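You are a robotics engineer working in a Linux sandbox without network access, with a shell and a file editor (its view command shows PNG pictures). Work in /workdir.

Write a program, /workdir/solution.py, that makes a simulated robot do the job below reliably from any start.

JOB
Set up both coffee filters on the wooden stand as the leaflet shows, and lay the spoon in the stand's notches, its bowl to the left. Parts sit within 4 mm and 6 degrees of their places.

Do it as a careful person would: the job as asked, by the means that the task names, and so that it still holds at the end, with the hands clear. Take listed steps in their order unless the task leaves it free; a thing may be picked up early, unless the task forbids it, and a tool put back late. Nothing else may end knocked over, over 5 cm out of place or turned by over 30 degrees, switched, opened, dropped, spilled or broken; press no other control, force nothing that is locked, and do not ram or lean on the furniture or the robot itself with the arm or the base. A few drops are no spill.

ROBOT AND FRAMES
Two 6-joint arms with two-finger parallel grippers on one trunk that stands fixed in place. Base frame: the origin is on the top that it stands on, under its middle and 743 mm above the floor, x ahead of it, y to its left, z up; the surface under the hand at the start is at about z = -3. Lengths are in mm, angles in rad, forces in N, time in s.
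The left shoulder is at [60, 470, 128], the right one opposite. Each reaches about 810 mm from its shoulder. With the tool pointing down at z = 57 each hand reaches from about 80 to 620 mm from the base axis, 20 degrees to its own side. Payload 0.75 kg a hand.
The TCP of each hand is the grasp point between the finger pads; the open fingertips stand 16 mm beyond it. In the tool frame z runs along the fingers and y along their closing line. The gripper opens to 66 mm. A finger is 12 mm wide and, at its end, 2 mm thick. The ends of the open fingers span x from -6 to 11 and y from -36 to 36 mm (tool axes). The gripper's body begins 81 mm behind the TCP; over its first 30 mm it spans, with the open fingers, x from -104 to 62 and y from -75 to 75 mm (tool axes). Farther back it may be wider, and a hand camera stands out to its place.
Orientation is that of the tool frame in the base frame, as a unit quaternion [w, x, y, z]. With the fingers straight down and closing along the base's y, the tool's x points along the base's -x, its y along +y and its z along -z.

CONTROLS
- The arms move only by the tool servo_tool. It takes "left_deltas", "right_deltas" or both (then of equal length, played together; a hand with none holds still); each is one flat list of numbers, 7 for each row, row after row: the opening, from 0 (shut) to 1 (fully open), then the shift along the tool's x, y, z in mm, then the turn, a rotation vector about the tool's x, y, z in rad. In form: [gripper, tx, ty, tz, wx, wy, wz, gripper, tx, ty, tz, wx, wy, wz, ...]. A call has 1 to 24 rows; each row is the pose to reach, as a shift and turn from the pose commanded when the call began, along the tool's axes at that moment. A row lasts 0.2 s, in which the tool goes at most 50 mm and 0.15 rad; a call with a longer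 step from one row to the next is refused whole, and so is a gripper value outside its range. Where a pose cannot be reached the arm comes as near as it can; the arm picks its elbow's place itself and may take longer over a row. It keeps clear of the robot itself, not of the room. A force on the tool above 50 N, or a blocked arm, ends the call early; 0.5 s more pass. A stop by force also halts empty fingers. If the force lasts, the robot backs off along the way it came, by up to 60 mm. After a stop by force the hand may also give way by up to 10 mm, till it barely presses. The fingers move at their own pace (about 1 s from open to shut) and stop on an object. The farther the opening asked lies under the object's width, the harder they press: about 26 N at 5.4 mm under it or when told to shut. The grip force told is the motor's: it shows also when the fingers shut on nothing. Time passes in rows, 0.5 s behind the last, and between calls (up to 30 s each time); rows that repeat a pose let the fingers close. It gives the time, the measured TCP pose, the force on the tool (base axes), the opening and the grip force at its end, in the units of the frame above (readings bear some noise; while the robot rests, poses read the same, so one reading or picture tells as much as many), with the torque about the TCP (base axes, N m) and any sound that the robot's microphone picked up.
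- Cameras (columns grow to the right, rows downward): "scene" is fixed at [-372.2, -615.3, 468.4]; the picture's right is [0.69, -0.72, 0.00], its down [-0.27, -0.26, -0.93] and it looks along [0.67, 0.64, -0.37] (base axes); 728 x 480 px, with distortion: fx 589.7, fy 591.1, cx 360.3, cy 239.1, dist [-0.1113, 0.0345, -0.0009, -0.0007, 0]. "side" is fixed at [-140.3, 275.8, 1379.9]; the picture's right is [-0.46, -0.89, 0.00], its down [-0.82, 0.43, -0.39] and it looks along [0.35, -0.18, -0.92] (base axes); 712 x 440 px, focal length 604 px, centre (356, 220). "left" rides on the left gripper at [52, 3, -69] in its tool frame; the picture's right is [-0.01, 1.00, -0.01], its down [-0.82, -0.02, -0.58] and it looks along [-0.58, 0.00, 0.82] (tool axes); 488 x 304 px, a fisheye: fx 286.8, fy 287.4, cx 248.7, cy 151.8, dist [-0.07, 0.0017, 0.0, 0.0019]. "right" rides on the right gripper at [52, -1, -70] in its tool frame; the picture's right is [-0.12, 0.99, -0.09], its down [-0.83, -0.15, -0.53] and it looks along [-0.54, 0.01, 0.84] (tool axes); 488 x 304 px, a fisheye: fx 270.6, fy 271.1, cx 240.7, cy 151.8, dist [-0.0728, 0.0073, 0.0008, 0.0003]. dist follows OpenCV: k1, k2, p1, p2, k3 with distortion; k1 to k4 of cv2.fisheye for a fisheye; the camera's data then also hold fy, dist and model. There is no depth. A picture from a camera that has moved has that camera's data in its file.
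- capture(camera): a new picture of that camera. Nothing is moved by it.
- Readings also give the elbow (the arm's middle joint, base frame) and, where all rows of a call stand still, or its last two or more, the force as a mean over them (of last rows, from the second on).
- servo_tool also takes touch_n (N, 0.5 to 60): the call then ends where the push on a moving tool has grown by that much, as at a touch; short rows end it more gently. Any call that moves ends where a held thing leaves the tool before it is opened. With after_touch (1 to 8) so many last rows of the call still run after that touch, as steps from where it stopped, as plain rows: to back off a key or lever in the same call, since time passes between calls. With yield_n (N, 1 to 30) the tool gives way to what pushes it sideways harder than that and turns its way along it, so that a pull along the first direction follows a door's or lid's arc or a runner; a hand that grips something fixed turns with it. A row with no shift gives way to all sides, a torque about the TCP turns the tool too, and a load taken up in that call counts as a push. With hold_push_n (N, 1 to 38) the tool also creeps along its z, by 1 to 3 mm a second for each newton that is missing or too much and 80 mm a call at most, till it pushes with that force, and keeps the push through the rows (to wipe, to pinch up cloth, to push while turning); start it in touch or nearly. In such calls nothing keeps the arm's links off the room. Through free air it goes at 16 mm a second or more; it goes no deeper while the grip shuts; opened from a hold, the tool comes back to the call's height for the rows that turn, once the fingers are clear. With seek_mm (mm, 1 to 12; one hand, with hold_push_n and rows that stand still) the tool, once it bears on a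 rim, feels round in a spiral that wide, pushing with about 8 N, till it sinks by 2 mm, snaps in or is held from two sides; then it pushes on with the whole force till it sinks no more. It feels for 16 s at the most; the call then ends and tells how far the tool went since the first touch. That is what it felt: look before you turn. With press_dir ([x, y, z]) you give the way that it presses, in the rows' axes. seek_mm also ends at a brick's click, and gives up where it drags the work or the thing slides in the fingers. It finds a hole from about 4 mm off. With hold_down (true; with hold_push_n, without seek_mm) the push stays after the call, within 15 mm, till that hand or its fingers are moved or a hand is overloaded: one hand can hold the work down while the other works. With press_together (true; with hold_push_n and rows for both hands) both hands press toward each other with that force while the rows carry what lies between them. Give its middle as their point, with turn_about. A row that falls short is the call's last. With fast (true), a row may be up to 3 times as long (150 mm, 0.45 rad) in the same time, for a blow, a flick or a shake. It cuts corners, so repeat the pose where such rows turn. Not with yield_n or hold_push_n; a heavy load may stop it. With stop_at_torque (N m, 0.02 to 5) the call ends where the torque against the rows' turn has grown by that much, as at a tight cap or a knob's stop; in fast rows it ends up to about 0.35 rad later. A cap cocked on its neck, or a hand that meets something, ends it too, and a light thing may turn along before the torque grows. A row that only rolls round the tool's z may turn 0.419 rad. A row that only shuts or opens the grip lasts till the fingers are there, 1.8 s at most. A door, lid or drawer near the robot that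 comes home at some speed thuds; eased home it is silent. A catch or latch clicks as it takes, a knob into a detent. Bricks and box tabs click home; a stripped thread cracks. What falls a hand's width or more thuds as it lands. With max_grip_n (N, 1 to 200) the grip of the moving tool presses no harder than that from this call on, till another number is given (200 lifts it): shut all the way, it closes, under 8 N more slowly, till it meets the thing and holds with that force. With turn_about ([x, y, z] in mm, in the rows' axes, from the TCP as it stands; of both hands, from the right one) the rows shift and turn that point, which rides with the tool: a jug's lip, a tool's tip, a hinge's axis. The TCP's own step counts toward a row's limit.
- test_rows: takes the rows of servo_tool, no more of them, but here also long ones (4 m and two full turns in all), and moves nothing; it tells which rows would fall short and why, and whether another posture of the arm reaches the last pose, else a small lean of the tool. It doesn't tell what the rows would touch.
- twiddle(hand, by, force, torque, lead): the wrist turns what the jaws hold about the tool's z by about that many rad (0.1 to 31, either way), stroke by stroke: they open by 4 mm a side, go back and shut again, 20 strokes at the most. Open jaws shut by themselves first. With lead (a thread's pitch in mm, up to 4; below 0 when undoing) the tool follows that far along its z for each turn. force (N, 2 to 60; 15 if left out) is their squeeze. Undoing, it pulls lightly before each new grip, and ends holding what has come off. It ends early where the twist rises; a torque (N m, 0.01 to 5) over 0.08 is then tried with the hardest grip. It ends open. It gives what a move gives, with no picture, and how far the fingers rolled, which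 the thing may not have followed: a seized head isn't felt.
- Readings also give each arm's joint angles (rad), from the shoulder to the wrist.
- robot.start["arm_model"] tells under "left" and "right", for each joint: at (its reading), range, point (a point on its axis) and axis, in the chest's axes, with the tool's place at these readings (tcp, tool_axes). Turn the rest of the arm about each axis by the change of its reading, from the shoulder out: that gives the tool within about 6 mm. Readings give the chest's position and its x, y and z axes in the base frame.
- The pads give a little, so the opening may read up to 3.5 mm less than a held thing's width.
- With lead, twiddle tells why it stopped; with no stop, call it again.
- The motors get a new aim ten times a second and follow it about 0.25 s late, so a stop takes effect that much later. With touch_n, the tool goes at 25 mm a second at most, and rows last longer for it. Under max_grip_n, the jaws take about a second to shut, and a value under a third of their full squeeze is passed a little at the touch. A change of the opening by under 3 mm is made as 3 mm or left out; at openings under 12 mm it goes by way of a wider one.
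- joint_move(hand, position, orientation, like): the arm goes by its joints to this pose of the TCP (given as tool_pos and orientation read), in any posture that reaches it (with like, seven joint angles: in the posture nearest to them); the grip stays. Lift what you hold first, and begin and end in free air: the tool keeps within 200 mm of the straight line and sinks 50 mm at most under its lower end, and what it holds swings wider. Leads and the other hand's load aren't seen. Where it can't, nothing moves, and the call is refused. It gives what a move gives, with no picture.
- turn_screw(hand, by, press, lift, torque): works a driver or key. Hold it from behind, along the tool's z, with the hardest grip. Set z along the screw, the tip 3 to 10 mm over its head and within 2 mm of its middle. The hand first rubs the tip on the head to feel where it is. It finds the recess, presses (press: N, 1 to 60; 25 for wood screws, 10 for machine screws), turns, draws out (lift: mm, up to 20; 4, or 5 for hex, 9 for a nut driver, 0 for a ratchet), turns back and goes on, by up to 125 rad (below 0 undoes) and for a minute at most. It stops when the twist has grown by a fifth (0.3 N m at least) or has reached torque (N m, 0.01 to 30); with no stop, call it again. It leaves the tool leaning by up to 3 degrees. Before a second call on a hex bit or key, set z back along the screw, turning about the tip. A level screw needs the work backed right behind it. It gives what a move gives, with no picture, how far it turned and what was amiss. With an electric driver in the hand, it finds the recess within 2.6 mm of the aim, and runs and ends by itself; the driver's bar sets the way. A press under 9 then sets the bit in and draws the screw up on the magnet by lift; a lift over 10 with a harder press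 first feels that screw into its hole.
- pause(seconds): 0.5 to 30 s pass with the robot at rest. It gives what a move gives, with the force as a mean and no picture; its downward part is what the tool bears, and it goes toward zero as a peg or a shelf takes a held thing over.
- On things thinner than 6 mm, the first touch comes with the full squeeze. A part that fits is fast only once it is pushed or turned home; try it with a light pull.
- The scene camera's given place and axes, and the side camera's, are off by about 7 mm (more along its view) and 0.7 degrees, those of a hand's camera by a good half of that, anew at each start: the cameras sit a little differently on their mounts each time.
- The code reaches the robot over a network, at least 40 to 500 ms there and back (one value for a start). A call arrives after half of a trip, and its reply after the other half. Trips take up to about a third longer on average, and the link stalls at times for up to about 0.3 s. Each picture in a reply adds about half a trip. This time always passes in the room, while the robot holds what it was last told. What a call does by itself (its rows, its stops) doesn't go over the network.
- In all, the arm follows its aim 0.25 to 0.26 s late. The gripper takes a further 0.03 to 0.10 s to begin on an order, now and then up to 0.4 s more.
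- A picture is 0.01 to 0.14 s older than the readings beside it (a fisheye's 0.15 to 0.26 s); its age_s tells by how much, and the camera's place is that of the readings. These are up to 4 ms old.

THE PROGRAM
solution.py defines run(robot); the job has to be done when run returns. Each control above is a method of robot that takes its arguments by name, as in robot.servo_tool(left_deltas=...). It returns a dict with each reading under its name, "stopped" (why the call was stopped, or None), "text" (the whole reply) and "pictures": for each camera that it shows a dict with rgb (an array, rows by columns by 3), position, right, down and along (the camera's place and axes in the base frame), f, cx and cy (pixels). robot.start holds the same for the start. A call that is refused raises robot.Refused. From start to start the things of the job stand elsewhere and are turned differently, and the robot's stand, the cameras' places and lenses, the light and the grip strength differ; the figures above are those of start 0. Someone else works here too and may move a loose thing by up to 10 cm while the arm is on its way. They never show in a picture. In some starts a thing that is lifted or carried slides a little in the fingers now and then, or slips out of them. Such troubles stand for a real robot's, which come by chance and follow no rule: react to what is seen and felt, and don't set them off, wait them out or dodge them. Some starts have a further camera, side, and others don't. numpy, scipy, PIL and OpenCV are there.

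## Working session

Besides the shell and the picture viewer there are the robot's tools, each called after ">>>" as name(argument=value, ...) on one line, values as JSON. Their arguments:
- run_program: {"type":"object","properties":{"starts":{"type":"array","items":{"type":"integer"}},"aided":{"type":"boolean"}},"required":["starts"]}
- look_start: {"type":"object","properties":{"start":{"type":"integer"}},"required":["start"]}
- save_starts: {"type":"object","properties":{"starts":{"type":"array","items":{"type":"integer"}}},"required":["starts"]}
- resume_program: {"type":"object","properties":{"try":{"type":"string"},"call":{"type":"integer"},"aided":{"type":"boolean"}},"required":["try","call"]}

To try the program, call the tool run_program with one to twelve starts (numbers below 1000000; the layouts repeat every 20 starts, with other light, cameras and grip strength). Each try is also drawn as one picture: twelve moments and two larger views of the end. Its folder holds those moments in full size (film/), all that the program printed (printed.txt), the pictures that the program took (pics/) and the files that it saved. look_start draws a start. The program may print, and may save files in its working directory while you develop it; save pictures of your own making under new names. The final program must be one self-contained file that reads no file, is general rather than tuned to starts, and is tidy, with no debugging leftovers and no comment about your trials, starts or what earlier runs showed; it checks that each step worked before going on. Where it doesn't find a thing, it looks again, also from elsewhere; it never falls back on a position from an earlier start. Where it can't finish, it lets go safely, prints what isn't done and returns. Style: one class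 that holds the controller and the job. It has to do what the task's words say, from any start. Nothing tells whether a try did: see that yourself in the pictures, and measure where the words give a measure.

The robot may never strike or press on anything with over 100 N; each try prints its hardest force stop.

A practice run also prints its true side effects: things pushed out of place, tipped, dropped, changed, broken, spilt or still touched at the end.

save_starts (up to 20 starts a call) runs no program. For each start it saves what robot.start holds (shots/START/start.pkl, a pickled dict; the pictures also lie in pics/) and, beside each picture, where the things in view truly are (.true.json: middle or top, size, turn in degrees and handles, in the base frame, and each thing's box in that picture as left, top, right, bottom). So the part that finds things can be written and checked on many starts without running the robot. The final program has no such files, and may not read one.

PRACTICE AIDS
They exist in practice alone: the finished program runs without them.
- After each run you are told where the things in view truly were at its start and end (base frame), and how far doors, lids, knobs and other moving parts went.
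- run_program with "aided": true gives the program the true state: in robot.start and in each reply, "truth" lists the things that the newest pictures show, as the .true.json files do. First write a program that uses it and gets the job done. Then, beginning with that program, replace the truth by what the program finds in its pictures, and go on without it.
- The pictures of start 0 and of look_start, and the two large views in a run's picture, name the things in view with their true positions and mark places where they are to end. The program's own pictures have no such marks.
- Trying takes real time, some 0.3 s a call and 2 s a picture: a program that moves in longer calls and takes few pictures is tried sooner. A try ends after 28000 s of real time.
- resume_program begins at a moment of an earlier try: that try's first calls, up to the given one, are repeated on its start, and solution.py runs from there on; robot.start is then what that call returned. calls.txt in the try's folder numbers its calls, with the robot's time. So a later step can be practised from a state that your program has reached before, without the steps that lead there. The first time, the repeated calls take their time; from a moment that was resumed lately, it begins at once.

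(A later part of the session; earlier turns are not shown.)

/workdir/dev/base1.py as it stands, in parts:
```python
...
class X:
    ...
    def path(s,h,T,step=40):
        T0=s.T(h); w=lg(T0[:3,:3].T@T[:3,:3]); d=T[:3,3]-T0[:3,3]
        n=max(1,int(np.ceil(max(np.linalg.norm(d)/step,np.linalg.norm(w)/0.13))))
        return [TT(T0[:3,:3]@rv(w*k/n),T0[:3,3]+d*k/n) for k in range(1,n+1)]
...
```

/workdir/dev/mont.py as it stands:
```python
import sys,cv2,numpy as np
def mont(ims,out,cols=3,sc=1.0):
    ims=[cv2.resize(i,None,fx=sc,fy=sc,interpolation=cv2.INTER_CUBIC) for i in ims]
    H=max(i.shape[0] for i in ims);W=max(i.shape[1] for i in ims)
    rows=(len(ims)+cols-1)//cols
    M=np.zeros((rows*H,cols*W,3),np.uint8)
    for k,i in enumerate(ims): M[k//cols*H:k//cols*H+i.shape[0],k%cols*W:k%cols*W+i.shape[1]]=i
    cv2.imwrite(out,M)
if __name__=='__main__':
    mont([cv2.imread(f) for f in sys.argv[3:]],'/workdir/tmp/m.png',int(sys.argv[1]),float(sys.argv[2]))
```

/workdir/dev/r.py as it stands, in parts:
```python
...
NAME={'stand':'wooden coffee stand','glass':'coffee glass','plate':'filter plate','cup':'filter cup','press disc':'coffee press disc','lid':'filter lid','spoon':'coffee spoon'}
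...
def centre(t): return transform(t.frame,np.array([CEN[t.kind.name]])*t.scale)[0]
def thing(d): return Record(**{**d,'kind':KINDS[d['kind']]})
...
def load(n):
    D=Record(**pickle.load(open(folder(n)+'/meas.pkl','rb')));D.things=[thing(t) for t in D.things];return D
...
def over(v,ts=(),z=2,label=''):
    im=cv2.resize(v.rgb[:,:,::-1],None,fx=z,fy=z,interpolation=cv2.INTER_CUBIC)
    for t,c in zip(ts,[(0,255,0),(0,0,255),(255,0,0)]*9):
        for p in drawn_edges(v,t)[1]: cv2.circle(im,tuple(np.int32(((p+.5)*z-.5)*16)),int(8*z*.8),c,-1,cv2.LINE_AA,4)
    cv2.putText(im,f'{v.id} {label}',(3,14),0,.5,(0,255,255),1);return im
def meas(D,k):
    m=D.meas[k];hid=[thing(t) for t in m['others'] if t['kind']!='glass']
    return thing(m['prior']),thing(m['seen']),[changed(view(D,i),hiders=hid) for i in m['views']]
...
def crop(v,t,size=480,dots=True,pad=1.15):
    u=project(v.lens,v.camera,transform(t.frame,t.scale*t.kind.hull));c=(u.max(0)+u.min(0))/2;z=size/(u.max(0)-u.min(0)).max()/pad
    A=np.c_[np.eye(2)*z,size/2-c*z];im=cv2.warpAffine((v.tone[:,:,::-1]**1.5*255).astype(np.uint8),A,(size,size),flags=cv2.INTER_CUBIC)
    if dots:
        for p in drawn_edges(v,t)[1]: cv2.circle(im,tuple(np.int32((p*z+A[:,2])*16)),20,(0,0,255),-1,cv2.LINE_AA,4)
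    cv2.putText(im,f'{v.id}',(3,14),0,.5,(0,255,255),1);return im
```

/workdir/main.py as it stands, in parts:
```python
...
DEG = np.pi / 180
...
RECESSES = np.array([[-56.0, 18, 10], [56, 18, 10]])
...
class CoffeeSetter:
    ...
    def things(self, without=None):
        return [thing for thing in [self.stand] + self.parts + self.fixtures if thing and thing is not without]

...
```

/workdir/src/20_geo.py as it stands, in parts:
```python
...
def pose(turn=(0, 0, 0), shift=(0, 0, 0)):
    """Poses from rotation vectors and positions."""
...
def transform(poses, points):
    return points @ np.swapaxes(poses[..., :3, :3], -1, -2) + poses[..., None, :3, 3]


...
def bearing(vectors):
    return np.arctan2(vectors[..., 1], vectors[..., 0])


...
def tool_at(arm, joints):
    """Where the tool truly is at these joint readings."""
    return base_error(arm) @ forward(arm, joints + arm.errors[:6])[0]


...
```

>>> run_program(starts=[6,9,11,13], aided=true)

```text
start 6: the program ran to its end; ended at 1989 s after 1045 calls; force stops 0; side effects: none; picture: runs/025_start6/film.png
truly, at the start (base frame, mm): wooden coffee stand middle [353.0, -46.0, 18.0], turned -89.0 degrees; coffee glass middle [221.0, 128.0, 42.0], turned -16.0 degrees; filter plate middle [439.0, 257.0, 12.0], turned -122.0 degrees; filter cup middle [260.0, 317.0, 25.0], turned 44.0 degrees; coffee press disc middle [352.0, 107.0, 22.0], turned 99.0 degrees; filter lid middle [166.0, 296.0, 9.0], turned 127.0 degrees; coffee glass middle [352.0, -260.0, 42.0], turned 60.0 degrees; filter plate middle [399.0, -410.0, 7.0], turned -98.0 degrees; filter cup middle [157.0, -330.0, 25.0], turned -106.0 degrees; coffee press disc middle [120.0, -224.0, 12.0], turned -68.0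 degrees; filter lid middle [269.0, -430.0, 9.0], turned 31.0 degrees; coffee spoon middle [231.0, -53.0, 24.0], turned 100.0 degrees; white board middle [312.0, -55.0, 0.0], turned -87.0 degrees; spoon rest middle [227.0, -24.0, 15.0], turned 100.0 degrees; coffee set leaflet middle [561.0, -39.0, 128.0], turned -87.0 degrees
truly, at the end (base frame, mm): wooden coffee stand middle [353.0, -46.0, 18.0], turned -89.0 degrees; coffee glass middle [371.0, 12.0, 53.0], turned -31.0 degrees; filter plate middle [372.0, 12.0, 94.0], turned 164.0 degrees; filter cup middle [372.0, 11.0, 122.0], turned 29.0 degrees; coffee press disc middle [373.0, 10.0, 130.0], turned 85.0 degrees; filter lid middle [371.0, 12.0, 158.0], turned 129.0 degrees; coffee glass middle [372.0, -104.0, 53.0], turned 91.0 degrees; filter plate middle [373.0, -104.0, 94.0], turned 10.0 degrees; filter cup middle [374.0, -103.0, 122.0], turned -60.0 degrees; coffee press disc middle [373.0, -103.0, 130.0], turned -81.0 degrees; filter lid middle [373.0, -102.0, 158.0], turned 70.0 degrees; coffee spoon middle [304.0, -41.0, 29.0], turned -89.0 degrees; light switch rocker middle [664.0, 488.0, 498.0], turned to 7.0 degrees (shut -7.0, open 7.0)
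truly, parts that move: light switch rocker turns from -7 (shut) to 7 (open) degrees: 7 at the start, 7 to 7 on the way, 7 at the end; red gift box left inner wall turns from 90 (shut) to 0 (open) degrees: -0 at the start, -0 to -0 on the way, -0 at the end
Trouble: the glass was not where it should be.
calls 1044 pics 149 clock 1989 real 1553 cpu 108

start 9: the program ran to its end; ended at 2160 s after 1093 calls; force stops 0; side effects: none; picture: runs/025_start9/film.png
truly, at the start (base frame, mm): wooden coffee stand middle [370.0, 87.0, 16.0], turned -93.0 degrees; coffee glass middle [436.0, 256.0, 39.0], turned 41.0 degrees; filter plate middle [436.0, 465.0, 4.0], turned 115.0 degrees; filter cup middle [300.0, 246.0, 31.0], turned 160.0 degrees; coffee press disc middle [312.0, 488.0, 10.0], turned -62.0 degrees; filter lid middle [155.0, 287.0, 7.0], turned 157.0 degrees; coffee glass middle [283.0, -129.0, 39.0], turned -21.0 degrees; filter plate middle [417.0, -244.0, 13.0], turned 99.0 degrees; filter cup middle [152.0, -93.0, 22.0], turned -164.0 degrees; coffee press disc middle [172.0, -201.0, 17.0], turned -82.0 degrees; filter lid middle [385.0, -92.0, 16.0], turned -144.0 degrees; coffee spoon middle [250.0, 100.0, 22.0], turned 86.0 degrees; white board middle [331.0, 88.0, -1.0], turned -93.0 degrees; spoon rest middle [252.0, 127.0, 13.0], turned 86.0 degrees; coffee set leaflet middle [591.0, 90.0, 127.0], turned -93.0 degrees
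truly, at the end (base frame, mm): wooden coffee stand middle [370.0, 86.0, 16.0], turned -93.0 degrees; coffee glass middle [389.0, 141.0, 49.0], turned 21.0 degrees; filter plate middle [390.0, 141.0, 87.0], turned 39.0 degrees; filter cup middle [390.0, 140.0, 113.0], turned -173.0 degrees; coffee press disc middle [390.0, 139.0, 120.0], turned -125.0 degrees; filter lid middle [390.0, 140.0, 147.0], turned 170.0 degrees; coffee glass middle [385.0, 32.0, 49.0], turned -23.0 degrees; filter plate middle [384.0, 32.0, 87.0], turned 137.0 degrees; filter cup middle [385.0, 33.0, 113.0], turned -136.0 degrees; coffee press disc middle [386.0, 34.0, 120.0], turned 27.0 degrees; filter lid middle [386.0, 33.0, 147.0], turned -132.0 degrees; coffee spoon middle [326.0, 94.0, 27.0], turned -93.0 degrees; red gift box left lid wing middle [176.0, -742.0, -4.0], turned to 0.0 degrees (shut 90.0, open 0.0); gift box leaflet middle [442.0, -848.0, 127.0], turned -93.0 degrees; spoon rest middle [252.0, 127.0, 13.0], turned 86.0 degrees
truly, parts that move: red gift box left lid wing turns from 90 (shut) to 0 (open) degrees: 0 at the start, 0 to 0 on the way, 0 at the end; light switch rocker turns from -7 (shut) to 7 (open) degrees: 7 at the start, 7 to 7 on the way, 7 at the end; red gift box left inner wall turns from 90 (shut) to 0 (open) degrees: -0 at the start, -0 to -0 on the way, -0 at the end; red gift box left back ear turns from 90 (shut) to 0 (open) degrees: 0 at the start, 0 to 0 on the way, 0 at the end; red gift box left wall top turns from 90 (shut) to 0 (open) degrees: -0 at the start, -0 to -0 on the way, -0 at the end
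Trouble: the press disc was not where it should be.
calls 1092 pics 156 clock 2160 real 1617 cpu 101

start 11: the program ran to its end; ended at 4710 s after 2659 calls; force stops 0; side effects: none; picture: runs/025_start11/film.png
truly, at the start (base frame, mm): wooden coffee stand middle [365.0, 75.0, 16.0], turned -84.0 degrees; coffee glass middle [304.0, 298.0, 40.0], turned -116.0 degrees; filter plate middle [386.0, 388.0, 14.0], turned 6.0 degrees; filter cup middle [181.0, 302.0, 32.0], turned 161.0 degrees; coffee press disc middle [183.0, 24.0, 16.0], turned -83.0 degrees; filter lid middle [257.0, 380.0, 17.0], turned -48.0 degrees; coffee glass middle [406.0, -77.0, 40.0], turned -59.0 degrees; filter plate middle [451.0, -240.0, 14.0], turned 66.0 degrees; filter cup middle [283.0, -83.0, 32.0], turned 106.0 degrees; coffee press disc middle [162.0, -82.0, 11.0], turned -122.0 degrees; filter lid middle [305.0, -279.0, 14.0], turned 176.0 degrees; coffee spoon middle [248.0, 75.0, 22.0], turned 82.0 degrees; white board middle [327.0, 77.0, -1.0], turned -86.0 degrees; spoon rest middle [251.0, 102.0, 14.0], turned 82.0 degrees; coffee set leaflet middle [582.0, 87.0, 127.0], turned -83.0 degrees
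truly, at the end (base frame, mm): wooden coffee stand middle [365.0, 79.0, 16.0], turned -86.0 degrees; coffee glass middle [379.0, 136.0, 50.0], turned -126.0 degrees; filter plate middle [379.0, 135.0, 89.0], turned 44.0 degrees; filter cup middle [380.0, 135.0, 116.0], turned 165.0 degrees; coffee press disc middle [381.0, 136.0, 123.0], turned -4.0 degrees; filter lid middle [380.0, 135.0, 150.0], turned -58.0 degrees; coffee glass middle [388.0, 25.0, 50.0], turned -40.0 degrees; filter plate middle [389.0, 25.0, 89.0], turned 101.0 degrees; filter cup middle [389.0, 24.0, 116.0], turned 126.0 degrees; coffee press disc middle [390.0, 25.0, 123.0], turned -88.0 degrees; filter lid middle [390.0, 25.0, 150.0], turned -46.0 degrees; coffee spoon middle [319.0, 84.0, 27.0], turned -85.0 degrees; red gift box left lid wing middle [276.0, -766.0, -4.0], turned to 0.0 degrees (shut 90.0, open 0.0); red gift box left inner wall middle [115.0, -694.0, -4.0], turned to -0.0 degrees (shut 90.0, open 0.0); red gift box left back ear middle [198.0, -764.0, -4.0], turned to 0.0 degrees (shut 90.0, open 0.0); red gift box left wall top middle [117.0, -726.0, -4.0], turned to -0.0 degrees (shut 90.0, open 0.0)
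truly, parts that move: red gift box left lid wing turns from 90 (shut) to 0 (open) degrees: 0 at the start, 0 to 0 on the way, 0 at the end; red gift box left inner wall turns from 90 (shut) to 0 (open) degrees: -0 at the start, -0 to -0 on the way, -0 at the end; red gift box left back ear turns from 90 (shut) to 0 (open) degrees: 0 at the start, 0 to 0 on the way, 0 at the end; red gift box left wall top turns from 90 (shut) to 0 (open) degrees: -0 at the start, -0 to -0 on the way, -0 at the end; light switch rocker turns from -7 (shut) to 7 (open) degrees: 7 at the start, 7 to 7 on the way, 7 at the end
Trouble: the spoon does not sit right.
Trouble: the spoon does not sit right.
Trouble: the spoon does not sit right.
Trouble: the spoon does not sit right.
Trouble: the spoon does not sit right.
Trouble: the spoon does not sit right.
Trouble: the spoon does not sit right.
Trouble: the spoon does not sit right.
Trouble: the spoon does not sit right.
Trouble: the spoon does not sit right.
Trouble: the spoon does not sit right.
Trouble: the spoon does not sit right.
Trouble: the spoon does not sit right.
Trouble: the spoon does not sit right.
Not done: the spoon in the notches.
calls 2658 pics 466 clock 4710 real 3296 cpu 209

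start 13: the program ran to its end; ended at 1655 s after 956 calls; force stops 0; side effects: none; picture: runs/025_start13/film.png
truly, at the start (base frame, mm): wooden coffee stand middle [313.0, 45.0, 16.0], turned -85.0 degrees; coffee glass middle [314.0, 219.0, 41.0], turned 139.0 degrees; filter plate middle [246.0, 372.0, 12.0], turned 83.0 degrees; filter cup middle [78.0, 201.0, 23.0], turned -165.0 degrees; coffee press disc middle [119.0, 341.0, 20.0], turned 63.0 degrees; filter lid middle [217.0, 261.0, 16.0], turned -160.0 degrees; coffee glass middle [15.0, -138.0, 31.0], turned 52.0 degrees; filter plate middle [456.0, -283.0, 9.0], turned -58.0 degrees; filter cup middle [251.0, -349.0, 23.0], turned 137.0 degrees; coffee press disc middle [193.0, -264.0, 20.0], turned -101.0 degrees; filter lid middle [261.0, -188.0, 16.0], turned 78.0 degrees; coffee spoon middle [193.0, 29.0, 22.0], turned 84.0 degrees; coffee set leaflet middle [527.0, 75.0, 126.0], turned -84.0 degrees; white board middle [274.0, 41.0, -1.0], turned -85.0 degrees; spoon rest middle [196.0, 57.0, 13.0], turned 84.0 degrees
truly, at the end (base frame, mm): wooden coffee stand middle [313.0, 45.0, 16.0], turned -85.0 degrees; coffee glass middle [326.0, 104.0, 51.0], turned 143.0 degrees; filter plate middle [327.0, 104.0, 92.0], turned 161.0 degrees; filter cup middle [327.0, 103.0, 121.0], turned 137.0 degrees; coffee press disc middle [328.0, 104.0, 128.0], turned 126.0 degrees; filter lid middle [327.0, 104.0, 157.0], turned -171.0 degrees; coffee glass middle [338.0, -13.0, 51.0], turned 12.0 degrees; filter plate middle [339.0, -12.0, 92.0], turned 42.0 degrees; filter cup middle [339.0, -12.0, 121.0], turned 156.0 degrees; coffee press disc middle [339.0, -12.0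, 128.0], turned -113.0 degrees; filter lid middle [339.0, -13.0, 157.0], turned 98.0 degrees; coffee spoon middle [266.0, 42.0, 27.0], turned -85.0 degrees; red gift box left lid wing middle [236.0, -803.0, -5.0], turned to 0.0 degrees (shut 90.0, open 0.0)
truly, parts that move: red gift box left lid wing turns from 90 (shut) to 0 (open) degrees: 0 at the start, 0 to 0 on the way, 0 at the end; light switch rocker turns from -7 (shut) to 7 (open) degrees: 7 at the start, 7 to 7 on the way, 7 at the end; red gift box left inner wall turns from 90 (shut) to 0 (open) degrees: -0 at the start, -0 to -0 on the way, -0 at the end
calls 955 pics 133 clock 1655 real 1333 cpu 107
```

```bash
cd /workdir && ls runs/025_start11 && cat > dev/sc.py <<'E'
from r import *
H={'glass':46,'plate':85.5,'cup':113,'press disc':120,'lid':147.5}
def score(T):
    S=next(t for t in T if t['name']==NAME['stand']);s=S['size'][0]/220;F=inv(pose(S['yaw']*DEG*Z,np.array(S['centre'])-12*s*Z));o=[]
    for k in list(H)+['spoon']:
        for t in T:
            if t['name']!=NAME[k]: continue
            p=transform(F,np.array([t['centre']]))[0]
            g=np.array([-2.5,-47,22.5]) if k=='spoon' else np.r_[RECESSES[int(p[0]>0),:2],H[k]]
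            o.append(f"{k.split()[-1][0]}{norm(p-s*g):.1f}"+(f"/t{t['tilt']}" if t.get('tilt') else '')+(f"/y{t['yaw']-S['yaw']:.0f}" if k=='spoon' else ''))
    return f's {s:.2f} '+' '.join(o)
if __name__=='__main__':
  for n in sys.argv[1:]:
    for f in sorted(glob.glob(f'/workdir/runs/{int(n):03d}_*')):
        D=load(n+'_'+f.split('start')[-1]);print(f[14:],score(D.end))
E
python3 dev/sc.py 25; grep -n 'PICK spoon' runs/025_start11/log.txt | head -3; ./lg 25_11 | awk '/PICK spoon/{c++} c>=1&&c<=2' | head -90
```

```text
calls.txt
film
film.png
log.txt
meas.pkl
pics
printed.txt
solution.py
025_start11 s 0.99 g0.5 g1.4 p0.6 p2.3 c1.2 c2.5 d2.1 d3.3 l1.3 l3.3 s5.8/t90/y1
025_start13 s 1.04 g1.0 g2.0 p1.0 p2.4 c1.8 c2.3 d1.6 d2.4 l0.8 l2.7 s2.4/y0
025_start6 s 1.04 g0.8 g0.8 p1.5 p0.6 c2.3 c1.9 d3.5 d1.1 l1.2 l2.2 s3.3/y0
025_start9 s 0.96 g2.3 g1.0 p2.0 p1.0 c1.1 c1.9 d0.2 d3.2 l1.1 l2.4 s3.5/y0
204: 837 PICK spoon left [247.5 103.5  19.4] tilt 2 polar [-63.6 418.6  38.9 146.4  -2.  -13.5]
232: 940 PICK spoon left [314.7  51.9  26.6] tilt 1 polar [-58.8 479.4  45.1 -27.6  21.3 -13.1]
255:1030 PICK spoon left [315.9  53.8  26.1] tilt 3 polar [-58.6 478.2  44.5 -27.1  22.7 -13.1]
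837 PICK spoon left [247.5 103.5 19.4] tilt 2 polar [-63.6 418.6 38.9 146.4 -2. -13.5]
844 meas spoon [116] like 1.10 d [0. -0.2 -0.] tilt 2.0>2.0
848 meas spoon [116, 117] like 1.13 d [-0.1 -0.1 0.] tilt 2.0>2.0
855 creep 7 from [-1.2 -0.3 -17.4] to [0.1 0.6 -1.1] j3 89
860 creep 5 from [0.1 0.6 -13.4] to [-0.4 -0.2 0.1] j3 90
861 grip 0 -> 9.0 16.8 [-0.3 1.1 -2.2]
862 lift 25 n1 went [-1.1 1.2 23.6]
864 meas spoon [118] like 1.02 d [-0.2 4.4 -3.4] tilt 1.6>4.6
870 meas spoon [119] like 1.08 d [1. -0.6 -1.5] tilt 20.2>14.3
870 meas stand [119] like 0.76 d [-0.1 -0.2 0.9] tilt 0.0>0.0
876 creep 6 from [-2.2 -1.6 -14.2] to [0.5 0.2 0.2] j3 100
881 land 5 off [-0.6 -0.5 0.7] [-0.1, -1.5, 4.5]
883 meas spoon [120] like 0.90 d [1.8 -1.5 -2.5] tilt 19.2>19.9
883 LOWERED spoon [2.6 0.2 -2.1] tilt 5.4
884 lift 28 n1 went [0.7 -2.7 26.6]
887 meas spoon [121] like 0.96 d [-1. 0.8 1.5] tilt 19.8>19.1
896 creep 9 from [2.2 -3.1 -16.5] to [-0.7 0.2 0.2] j3 95
903 land 7 off [-0.4 0.7 0.] [-0.4, 2.3, 3.4]
905 meas spoon [122] like 0.95 d [0.5 -0.3 -0.6] tilt 19.7>19.3
905 LOWERED spoon [-0.5 -0.1 -0.9] tilt 1.7
907 grip 15 -> 15.0 0.0 [0.6 1. -0.1]
908 lift 35 n1 went [0.2 -4.6 32.9]
908 placed off [1.9 0.7 -0.5] polar [-59.2 485.4 81.2 -23.7 21.1 -10.5]
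917 meas spoon [123, 124] like 1.15 d [-2.8 5.2 1.9] tilt 0.0>1.2
917 FAIL set_up the spoon does not sit right
924 meas stand [125, 126] like 0.79 d [0.4 -0.4 0.1] tilt 0.0>0.0
932 meas lid [127, 128] like 0.97 d [-0.6 0.9 0.8] tilt 0.5>0.8
940 meas lid [129, 130] like 0.96 d [-0.3 1.1 0.5] tilt 0.3>0.5
940 PICK spoon left [314.7 51.9 26.6] tilt 1 polar [-58.8 479.4 45.1 -27.6 21.3 -13.1]
945 meas spoon [131] like 1.24 d [0.4 0.4 -0.7] tilt 1.2>1.7
949 meas spoon [131, 132] like 1.18 d [0.4 0.3 -0.7] tilt 1.7>1.2
958 creep 9 from [1.5 2.1 -17.8] to [0.4 0.8 1.] j3 102
963 creep 5 from [0.4 0.8 -11.3] to [-0.4 0.4 -0.3] j3 103
964 grip 0 -> 9.0 21.3 [-0.1 -0.2 -0.4]
965 lift 25 n1 went [-1. 0.5 23.1]
967 meas spoon [133] like 0.86 d [1.6 -3.7 -0.8] tilt 1.1>3.0
970 meas spoon [134] like 0.96 d [1.7 -1.3 -2.5] tilt 0.3>7.1
973 meas spoon [135] like 0.97 d [0.7 -0.5 -1.3] tilt 0.3>1.7
973 meas stand [135] like 0.72 d [-0.7 0.6 0.9] tilt 0.0>0.0
983 creep 10 from [1.1 -0.7 -14.6] to [0.2 0.2 2.1] j3 94
993 land 10 off [0. 0.4 0.7] [-1.9, 3.0, 1.6]
995 meas spoon [136] like 1.01 d [-1.1 -0.2 1.7] tilt 0.4>3.1
995 LOWERED spoon [-0.4 -1.1 2.3] tilt 2.6
997 grip 15 -> 16.0 0.1 [0.8 -0.3 0.2]
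998 lift 34 n1 went [1.6 -3.6 32.8]
998 placed off [-1.2 0.3 2.3] polar [-59.1 485. 83.4 -24.5 22.2 -9.1]
1007 meas spoon [137, 138] like 1.19 d [-2. 7.4 1.3] tilt 0.0>2.5
1007 FAIL set_up the spoon does not sit right
1014 meas stand [139, 140] like 0.78 d [-0. 0.2 -0.3] tilt 0.0>0.0
1022 meas lid [141, 142] like 0.98 d [0.2 -0.2 0.] tilt 0.8>0.8
1030 meas lid [143, 144] like 0.98 d [0.1 -0.1 0.2] tilt 0.5>0.3
```

```bash
cd /workdir && python3 dev/r.py 25_11 1 3 117 118 119 120 122 123 124 133 136; python3 - <<'E'
import sys;sys.path.insert(0,'/workdir/dev')
from r import *
D=load('25_11')
for i in list(range(116,140))+[150,165,180,195]:
    T=D.views[i]['truth'];print(i,[(t['centre'],t['yaw'],t.get('tilt')) for t in T if t['name'] in(NAME['spoon'],NAME['stand'])])
E
```

```text
116 [([365.0, 75.0, 16.0], -84.0, 0), ([248.0, 75.0, 22.0], 82.0, 0)]
117 [([365.0, 75.0, 16.0], -84.0, 0), ([248.0, 75.0, 22.0], 82.0, 0)]
118 [([365.0, 75.0, 16.0], -84.0, 0), ([246.0, 76.0, 46.0], 82.0, 1)]
119 [([365.0, 75.0, 16.0], -84.0, 0), ([318.0, 78.0, 57.0], -83.0, 20)]
120 [([365.0, 75.0, 16.0], -84.0, 0), ([314.0, 77.0, 32.0], -83.0, 19)]
121 [([365.0, 75.0, 16.0], -84.0, 0), ([312.0, 78.0, 64.0], -81.0, 20)]
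122 [([365.0, 75.0, 16.0], -84.0, 0), ([312.0, 78.0, 36.0], -81.0, 20)]
123 [([365.0, 75.0, 16.0], -84.0, 0), ([317.0, 79.0, 27.0], -84.0, 0)]
124 [([365.0, 75.0, 16.0], -84.0, 0), ([317.0, 79.0, 27.0], -84.0, 0)]
125 [([365.0, 75.0, 16.0], -84.0, 0), ([317.0, 79.0, 27.0], -84.0, 0)]
126 [([365.0, 75.0, 16.0], -84.0, 0), ([317.0, 79.0, 27.0], -84.0, 0)]
127 [([365.0, 75.0, 16.0], -84.0, 0), ([317.0, 79.0, 27.0], -84.0, 0)]
128 [([365.0, 75.0, 16.0], -84.0, 0), ([317.0, 79.0, 27.0], -84.0, 0)]
129 [([365.0, 75.0, 16.0], -84.0, 0), ([317.0, 79.0, 27.0], -84.0, 0)]
130 [([365.0, 75.0, 16.0], -84.0, 0), ([317.0, 79.0, 27.0], -84.0, 0)]
131 [([365.0, 75.0, 16.0], -84.0, 0), ([317.0, 79.0, 27.0], -84.0, 0)]
132 [([365.0, 75.0, 16.0], -84.0, 0), ([317.0, 79.0, 27.0], -84.0, 0)]
133 [([365.0, 75.0, 16.0], -84.0, 0), ([315.0, 79.0, 52.0], -85.0, 19)]
134 [([365.0, 75.0, 16.0], -84.0, 0), ([317.0, 77.0, 59.0], -82.0, 19)]
135 [([365.0, 75.0, 16.0], -84.0, 0), ([312.0, 76.0, 64.0], -81.0, 20)]
136 [([365.0, 75.0, 16.0], -84.0, 0), ([312.0, 77.0, 39.0], -81.0, 21)]
137 [([365.0, 75.0, 16.0], -84.0, 0), ([317.0, 80.0, 27.0], -83.0, 0)]
138 [([365.0, 75.0, 16.0], -84.0, 0), ([317.0, 80.0, 27.0], -83.0, 0)]
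139 [([365.0, 75.0, 16.0], -84.0, 0), ([317.0, 80.0, 27.0], -83.0, 0)]
150 [([365.0, 76.0, 16.0], -84.0, 0), ([311.0, 78.0, 36.0], -80.0, 20)]
165 [([365.0, 76.0, 16.0], -84.0, 0), ([317.0, 81.0, 27.0], -85.0, 0)]
180 [([365.0, 76.0, 16.0], -84.0, 0), ([317.0, 81.0, 27.0], -85.0, 0)]
195 [([365.0, 76.0, 16.0], -84.0, 0), ([317.0, 81.0, 27.0], -85.0, 0)]
```

View /workdir/tmp/m.png

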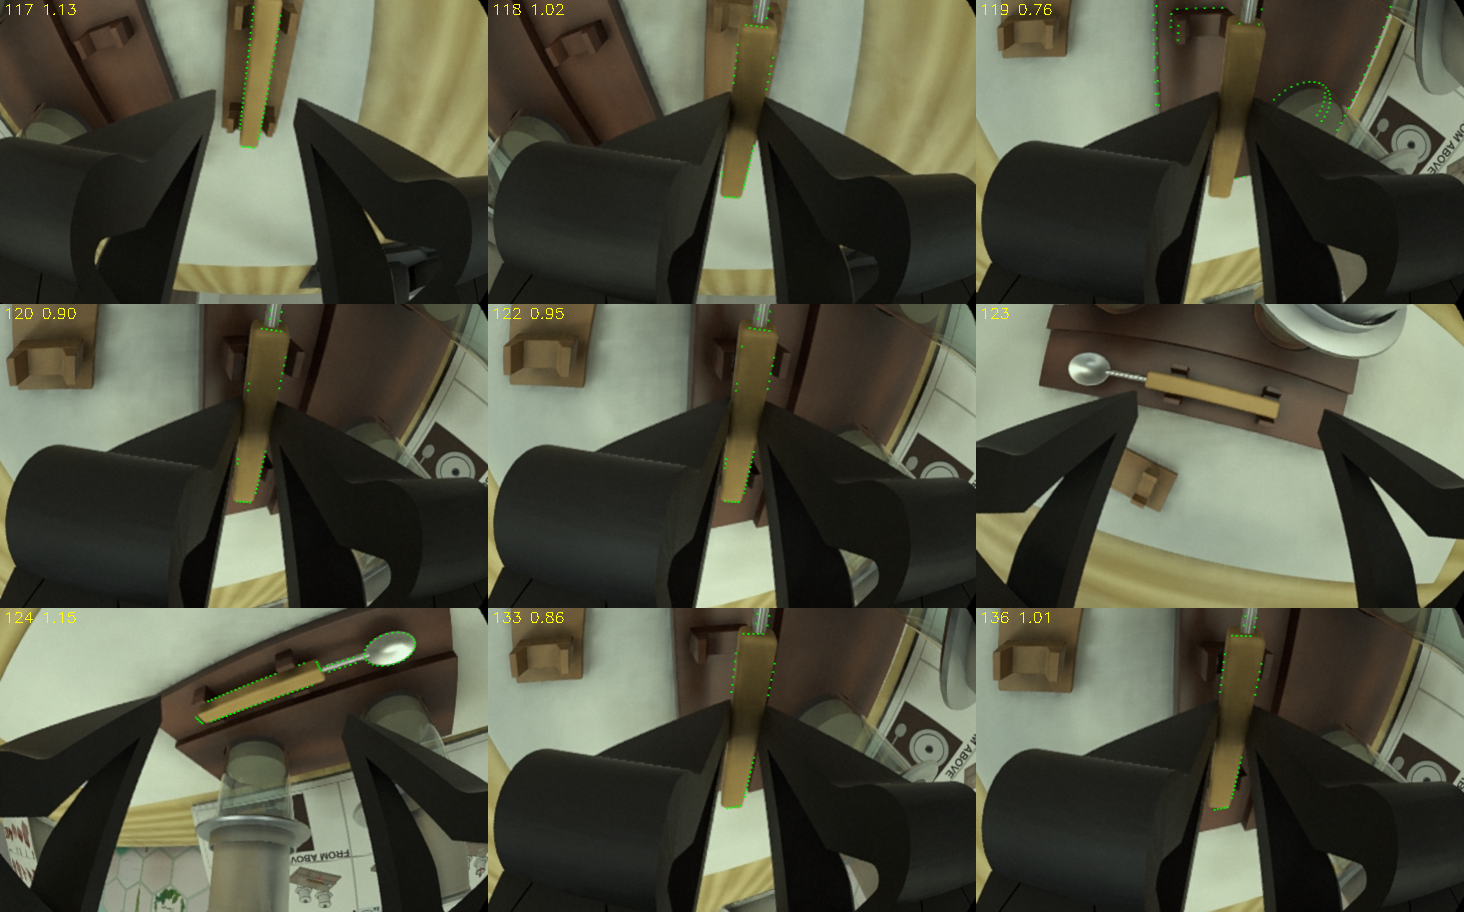

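```bash
cd /workdir && python3 - <<'E'
import sys;sys.path.insert(0,'/workdir/dev')
from r import *
D=load('25_11');ims=[]
print(D.things[0].scale,[t['size'] for t in D.end if t['name'] in (NAME['spoon'],NAME['stand'])])
k=[k for k,m in enumerate(D.meas) if m['views']==[118]][0];p,s,vs=meas(D,k)
a=over(vs[0],[p,s],3.5)[0:800,750:1070]
k=[k for k,m in enumerate(D.meas) if m['views']==[116,117]][0];p,s,vs=meas(D,k)
b=over(vs[1],[s],3.5)[0:800,750:1070];c=crop(vs[0],s,400)
k=[k for k,m in enumerate(D.meas) if m['views']==[123,124]][0];p,s,vs=meas(D,k)
d=np.vstack([crop(v,s,800)[200:600] for v in vs])
cv2.imwrite('tmp/m.png',np.hstack([a,b,d]))
for n in (6,9,13):
    D=load(f'25_{n}');print(n,D.things[0].scale,[t['size'] for t in D.end if t['name'] in (NAME['spoon'],NAME['stand'])])
E
for n in 6 9 13; do ./lg 25_$n | grep -E 'spoon' | cut -c1-80; done
```

```text
0.9921325657373222 [[218.0, 129.0, 24.0], [134.0, 21.0, 10.0]]
6 1.0372000280282323 [[229.0, 135.0, 25.0], [141.0, 22.0, 10.0]]
9 0.9626543872813512 [[212.0, 125.0, 23.0], [130.0, 20.0, 10.0]]
13 1.0375163806697747 [[229.0, 135.0, 25.0], [141.0, 22.0, 10.0]]
917 PICK spoon right [230.5 -27.8 19.8] tilt 1 polar [68.1 462.5 38.3 -148.4 0.5
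923 meas spoon [133] like 1.08 d [0.4 0.1 -0.7] tilt 0.5>0.7
926 meas spoon [133, 134] like 1.05 d [-0. -0.1 -0.2] tilt 0.7>0.8
944 meas spoon [135] like 1.08 d [0.4 0.1 0.7] tilt 1.0>0.5
951 meas spoon [136] like 1.10 d [-0.8 -1.2 1.8] tilt 19.7>19.2
968 meas spoon [137] like 1.14 d [-0.4 -2.3 0.7] tilt 20.3>19.5
968 LOWERED spoon [2.2 1.5 3.] tilt 0.3
996 meas spoon [138] like 1.12 d [-0. -0.1 0.5] tilt 20.3>19.8
996 LOWERED spoon [-0.1 1.7 2.8] tilt 0.6
1009 meas spoon [139, 140] like 1.21 d [-0.6 2. 0.6] tilt 0.0>0.3
1009 DONE spoon [23. -47.5 18.1] tilt 0.3 calls 92
1041 meas spoon [147, 148] like 1.20 d [-0.6 0.8 0.8] tilt 0.3>1.2
991 PICK spoon left [248.4 126.8 17.9] tilt 1 polar [-61.9 398.4 37.4 147.9 -0. 
998 meas spoon [141] like 1.08 d [-0.1 0.7 -0.5] tilt 0.9>1.5
1002 meas spoon [141, 142] like 1.11 d [-0. 0.9 0.4] tilt 1.5>2.9
1018 meas spoon [143] like 1.13 d [-0.3 0.9 0.3] tilt 2.8>4.5
1025 meas spoon [144] like 1.01 d [0.1 -0.7 -0.8] tilt 19.8>19.8
1046 meas spoon [145] like 1.13 d [-0.5 0.6 0.6] tilt 20.3>16.6
1046 LOWERED spoon [-0.3 1.1 1.5] tilt 2.6
1058 meas spoon [146, 147] like 1.16 d [1.1 2.3 -0.1] tilt 0.0>2.6
1058 DONE spoon [22.6 -45.8 17.4] tilt 2.6 calls 67
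1089 meas spoon [154, 155] like 1.18 d [-0.1 -0. 0.4] tilt 2.6>3.7
855 PICK spoon right [198.3 55. 16.9] tilt 5 polar [74.8 530.1 35.3 -171.1 -4.6 
859 meas spoon [118] like 1.00 d [0.7 0.3 -0.3] tilt 4.6>4.1
862 meas spoon [118, 119] like 0.94 d [-0.2 -0.6 -0.8] tilt 4.1>3.2
879 meas spoon [120] like 1.03 d [0.6 0.6 0.9] tilt 3.0>8.3
887 meas spoon [121] like 1.12 d [-0.3 0. -0.] tilt 14.9>13.6
904 meas spoon [122] like 1.17 d [-0. -0. 0.] tilt 15.1>13.4
904 LOWERED spoon [0.2 -0.1 2.1] tilt 0.2
916 meas spoon [123, 124] like 1.19 d [0.9 -1. 0.8] tilt 0.0>0.2
916 DONE spoon [26.1 -46.2 18.3] tilt 0.2 calls 61
952 meas spoon [131, 132] like 1.16 d [0.1 -0.6 -0.3] tilt 0.2>2.4
```

View /workdir/tmp/m.png

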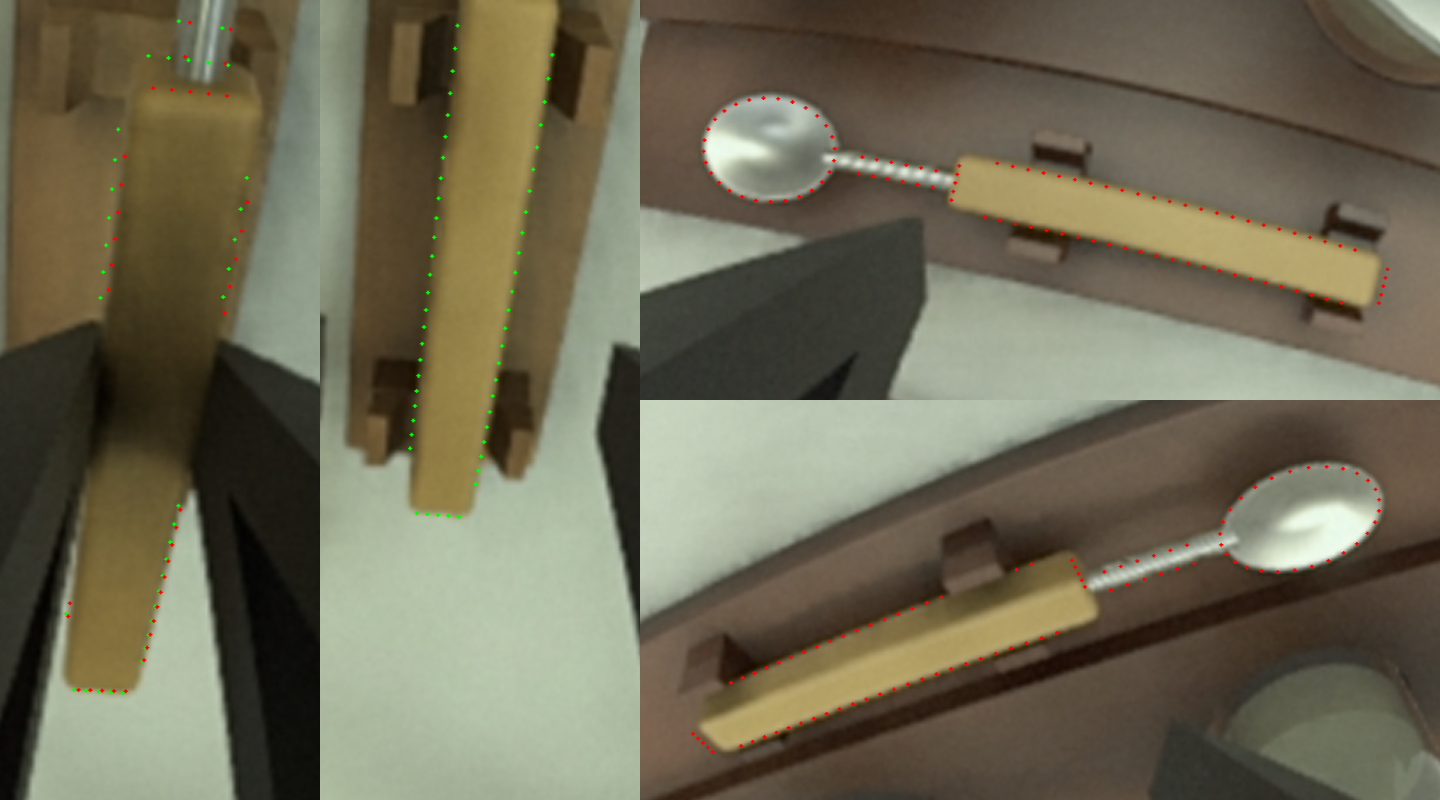

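```bash
cd /workdir && cat > dev/bias.py <<'E'
from r import *
from collections import defaultdict
def truth_rel(T,kind,near,s):
    S=next((t for t in T if t['name']==NAME['stand']),None)
    if S is None: return None
    F=inv(pose(S['yaw']*DEG*Z,np.array(S['centre'])-12*s*Z))
    P=[transform(F,np.array([t['centre']]))[0] for t in T if t['name']==NAME[kind]]
    return min(P,key=lambda p:norm(p-near)) if P else None
def cases(runs,kinds=None):
    for n in runs:
        D=load(n)
        for k,m in enumerate(D.meas[:110]):
            kind=m['prior']['kind']
            if kind=='stand' or (kinds and kind not in kinds): continue
            st=thing(m['others'][0]);s=thing(m['seen']);e=transform(inv(st.frame),centre(s)[None])[0]
            if norm(e[:2])>75: continue
            v=D.views[m['views'][-1]];t=truth_rel(v['truth'],kind,e,st.scale)
            if t is None or norm(t-e)>15: continue
            arm=next(a for a in D.arms if a.name==v['arm']);tool=tool_at(arm,v['joints'])
            yield n,D,k,m,transform(st.frame,t[None])[0],pose(bearing(-tool[:3,0])*Z)[:3,:3]
if __name__=='__main__':
    R=defaultdict(list)
    for n,D,k,m,t,B in cases(sys.argv[1:]):
        R[m['prior']['kind'],m['held']].append((centre(thing(m['seen']))-t)@B)
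    for k in sorted(R): a=np.array(R[k]);print(k,len(a),'mean',a.mean(0),'sd',a.std(0))
E
python3 dev/bias.py 25_6 25_9 25_11 25_13; for n in 6 9 13; do ./lg 25_$n | awk '/PICK disc/{c=1} /PICK lid/{c=0} c' | grep -E 'meas disc|LOW|land|grip 1|DONE|lift 3' | cut -c1-70; done | head -64
```

```text
('cup', False) 10 mean [-0.1 -0.2  0.2] sd [0.6 0.6 0.5]
('cup', True) 24 mean [-0.4  0.3  0.1] sd [0.4 0.8 0.5]
('glass', False) 9 mean [ 0.1 -0.3 -0.5] sd [0.5 0.7 0.5]
('glass', True) 25 mean [-0.2  0.6 -0.6] sd [0.4 0.6 0.5]
('lid', False) 18 mean [-0.2 -0.1 -0.6] sd [0.8 0.9 0.7]
('lid', True) 31 mean [-0.2  0.5 -1.1] sd [0.6 0.9 0.5]
('plate', False) 8 mean [-0.1 -0.  -0.8] sd [0.5 0.8 0.7]
('plate', True) 23 mean [ 0.3  0.8 -0.5] sd [0.5 0.7 0.6]
('press disc', False) 8 mean [-0.1  0.2  1.1] sd [0.7 0.8 1.1]
('press disc', True) 30 mean [-1.3  0.4  0.6] sd [0.6 0.8 0.7]
('spoon', False) 12 mean [ 0.2 -0.1  0.4] sd [0.6 0.9 0.6]
('spoon', True) 19 mean [ 3.2  3.3 -5.2] sd [2.9 2.5 5.1]
600 meas disc [96] like 1.15 d [0.2 1.2 -0.3] tilt 0.1>0.2
603 meas disc [96, 97] like 1.14 d [-0.1 -0.1 0.1] tilt 0.2>0.3
619 meas disc [98] like 1.02 d [-0.4 0.4 0.3] tilt 0.4>2.0
624 meas disc [99] like 0.94 d [0.6 -1. 1.4] tilt 1.0>1.8
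627 meas disc [100] like 0.91 d [-0.5 0.9 -1.6] tilt 0.1>1.4
631 meas disc [101] like 0.71 d [-0.1 -0.4 0.5] tilt 0.1>1.9
634 meas disc [102] like 0.90 d [-0. 0.1 -0.2] tilt 0.3>0.3
666 land 13 off [-0.5 0.5 0.9] [-7.5, -7.6, 0.5]
666 LOWERED disc [-0.6 0.3 0.9] tilt 0.9
668 grip 18 -> 17.8 0.1 [0.1 -0. -0.]
669 lift 32 n1 went [-0.8 -2.6 30.1]
676 meas disc [103, 104] like 0.94 d [-0.4 -0.1 0.1] tilt 0.0>0.2
676 DONE disc [55.7 18.1 104.1] tilt 0.2 calls 83
683 meas disc [105] like 0.85 d [-0.2 0. -0.1] tilt 0.5>0.1
686 meas disc [105, 106] like 0.76 d [0.1 0.2 -0.3] tilt 0.1>0.8
703 meas disc [107] like 0.79 d [-1. 1.5 1.1] tilt 3.6>3.1
707 meas disc [108] like 0.79 d [0. -0.6 -1.2] tilt 0.2>1.4
710 meas disc [109] like 0.82 d [-0.6 0.9 0.6] tilt 0.3>0.8
713 meas disc [110] like 0.85 d [0. 0.5 0.5] tilt 0.1>0.6
755 land 21 off [0.8 -0.5 0.7] [-8.1, 11.8, 0.8]
755 LOWERED disc [0.9 -0.3 0.7] tilt 1.2
757 grip 18 -> 17.8 0.0 [0. 0. 0.]
758 lift 32 n1 went [-1. 3. 28.3]
767 meas disc [111, 112] like 1.01 d [0.6 -2.5 -0.1] tilt 0.0>1.9
767 DONE disc [-53.5 18.5 103.9] tilt 1.9 calls 91
537 meas disc [80] like 1.05 d [0.3 0.5 1.3] tilt 0.3>0.1
540 meas disc [80, 81] like 1.04 d [-0.1 0. -0.3] tilt 0.1>0.3
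557 meas disc [82] like 0.89 d [-0.5 -0.5 0.3] tilt 0.6>1.5
561 meas disc [83] like 0.86 d [-0.4 0.3 0.7] tilt 0.9>1.4
564 meas disc [84] like 0.89 d [-0. -0. -0.1] tilt 0.5>1.4
567 meas disc [85] like 0.81 d [0.1 0. -0.3] tilt 0.4>3.5
570 meas disc [86] like 0.89 d [-0.1 0.2 0.4] tilt 0.6>3.2
573 meas disc [87] like 0.82 d [0.3 -0.2 -1.2] tilt 0.4>1.9
576 meas disc [88] like 0.87 d [-0.1 0. 0.1] tilt 0.5>1.9
609 land 10 off [0.2 -1.5 -0.2] [2.1, -2.8, 6.5]
609 LOWERED disc [1.5 -0.5 -0.2] tilt 2.0
611 grip 17 -> 16.9 0.1 [-0.3 -0.2 -0.1]
612 lift 31 n1 went [-2.7 2.4 29.7]
619 meas disc [89, 90] like 0.89 d [0.6 -2.1 -0.2] tilt 0.0>1.2
619 DONE disc [-54. 18. 103.8] tilt 1.2 calls 87
626 meas disc [91] like 0.99 d [-0.2 0.5 1.3] tilt 24.0>24.3
629 meas disc [91, 92] like 0.91 d [0.3 0. -0.7] tilt 24.3>24.0
646 meas disc [93] like 0.85 d [-0.5 -1.3 0.1] tilt 23.8>23.7
651 meas disc [94] like 0.82 d [-0.1 -0.2 -0.] tilt 0.9>0.6
656 meas disc [95] like 0.41 d [-0.4 -7.9 0.7] tilt 1.9>25.6
658 grip 17 -> 16.9 0.1 [0. -0.3 0.]
659 lift 31 n1 went [2.2 -0.6 28.9]
708 meas disc [107] like 1.15 d [0.3 0.3 -0.3] tilt 0.4>0.3
711 meas disc [107, 108] like 1.08 d [0. -0. -0.1] tilt 0.3>0.8
727 meas disc [109] like 1.01 d [0.2 -0.1 -0.6] tilt 1.2>0.9
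732 meas disc [110] like 0.72 d [-0.6 -1.7 -0.3] tilt 1.8>0.7
735 meas disc [111] like 0.71 d [0.3 0.7 -0.9] tilt 0.2>1.4
757 meas disc [114] like 0.79 d [-0.1 -0.2 0.2] tilt 1.8>2.5
761 meas disc [115] like 0.84 d [0.5 0.8 -0.] tilt 0.3>1.8
804 land 24 off [0.5 0.7 0.8] [-8.1, -13.3, 0.0]
804 LOWERED disc [-0.6 0.6 0.8] tilt 3.1
806 grip 17 -> 16.9 0.0 [-0.5 -0.8 -2.3]
808 lift 32 n2 went [-1.8 -1.3 33.3]
816 meas disc [116, 117] like 1.02 d [1. 1.5 2.2] tilt 0.0>1.0
816 DONE disc [54.2 19.4 106.3] tilt 1.0 calls 114
544 meas disc [84] like 1.00 d [-0.1 0.3 1.6] tilt 1.6>0.2
547 meas disc [84, 85] like 1.04 d [0.2 0.2 -0.] tilt 0.2>0.3
562 meas disc [86] like 1.03 d [-0.4 -0.1 -0.6] tilt 1.3>2.6
567 meas disc [87] like 0.86 d [-0.3 0.6 1.3] tilt 1.6>0.9
```

```bash
cd /workdir && python3 - <<'E'
import sys;sys.path.insert(0,'/workdir/dev')
from r import *
ims=[]
for n,ids in (('25_6',(97,98,102,104)),('25_9',(92,94,95,117))):
    D=load(n)
    for i in ids:
        k=[k for k,m in enumerate(D.meas) if m['views'][-1]==i and m['prior']['kind']=='press disc'][0];p,s,vs=meas(D,k)
        ims.append(crop(vs[-1],p if i==95 else s,400,True,1.1))
    print([(t['centre'],t['tilt']) for t in D.views[95]['truth'] if t['name']==NAME['press disc']])
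mont(ims,'tmp/m.png',4)
E
./lg 25_9 646 706
```

```text
[([352.0, 107.0, 22.0], 0), ([120.0, -224.0, 12.0], 0)]
[([390.0, 138.0, 120.0], 0), ([244.0, -442.0, 10.0], 0)]
646 meas disc [93] like 0.85 d [-0.5 -1.3 0.1] tilt 23.8>23.7
651 meas disc [94] like 0.82 d [-0.1 -0.2 -0.] tilt 0.9>0.6
651 meas stand [94] like 0.33 d [1.8 -0.6 -0.7] tilt 0.0>0.0
654 STOP stopped in row 17 (right hand): the held thing left the tool; the commanded pose is now the measured 
654 SOUND heard thud
656 meas disc [95] like 0.41 d [-0.4 -7.9 0.7] tilt 1.9>25.6
658 grip 17 -> 16.9 0.1 [0. -0.3 0.]
659 lift 31 n1 went [2.2 -0.6 28.9]
678 FAIL set_up the disc was not where it should be
688 meas stand [101, 102] like 0.85 d [-0.1 -0.2 -0.3] tilt 0.0>0.0
695 meas cup [103, 104] like 1.10 d [1.2 -0.7 0.5] tilt 0.3>0.5
702 meas cup [105, 106] like 1.11 d [0.3 0.3 0.5] tilt 0.1>0.2
702 PICK disc right [236.4 -442.7 -2.6] tilt 0 polar [7.6 181.5 38. 127.2 0.3 -28.3]
```

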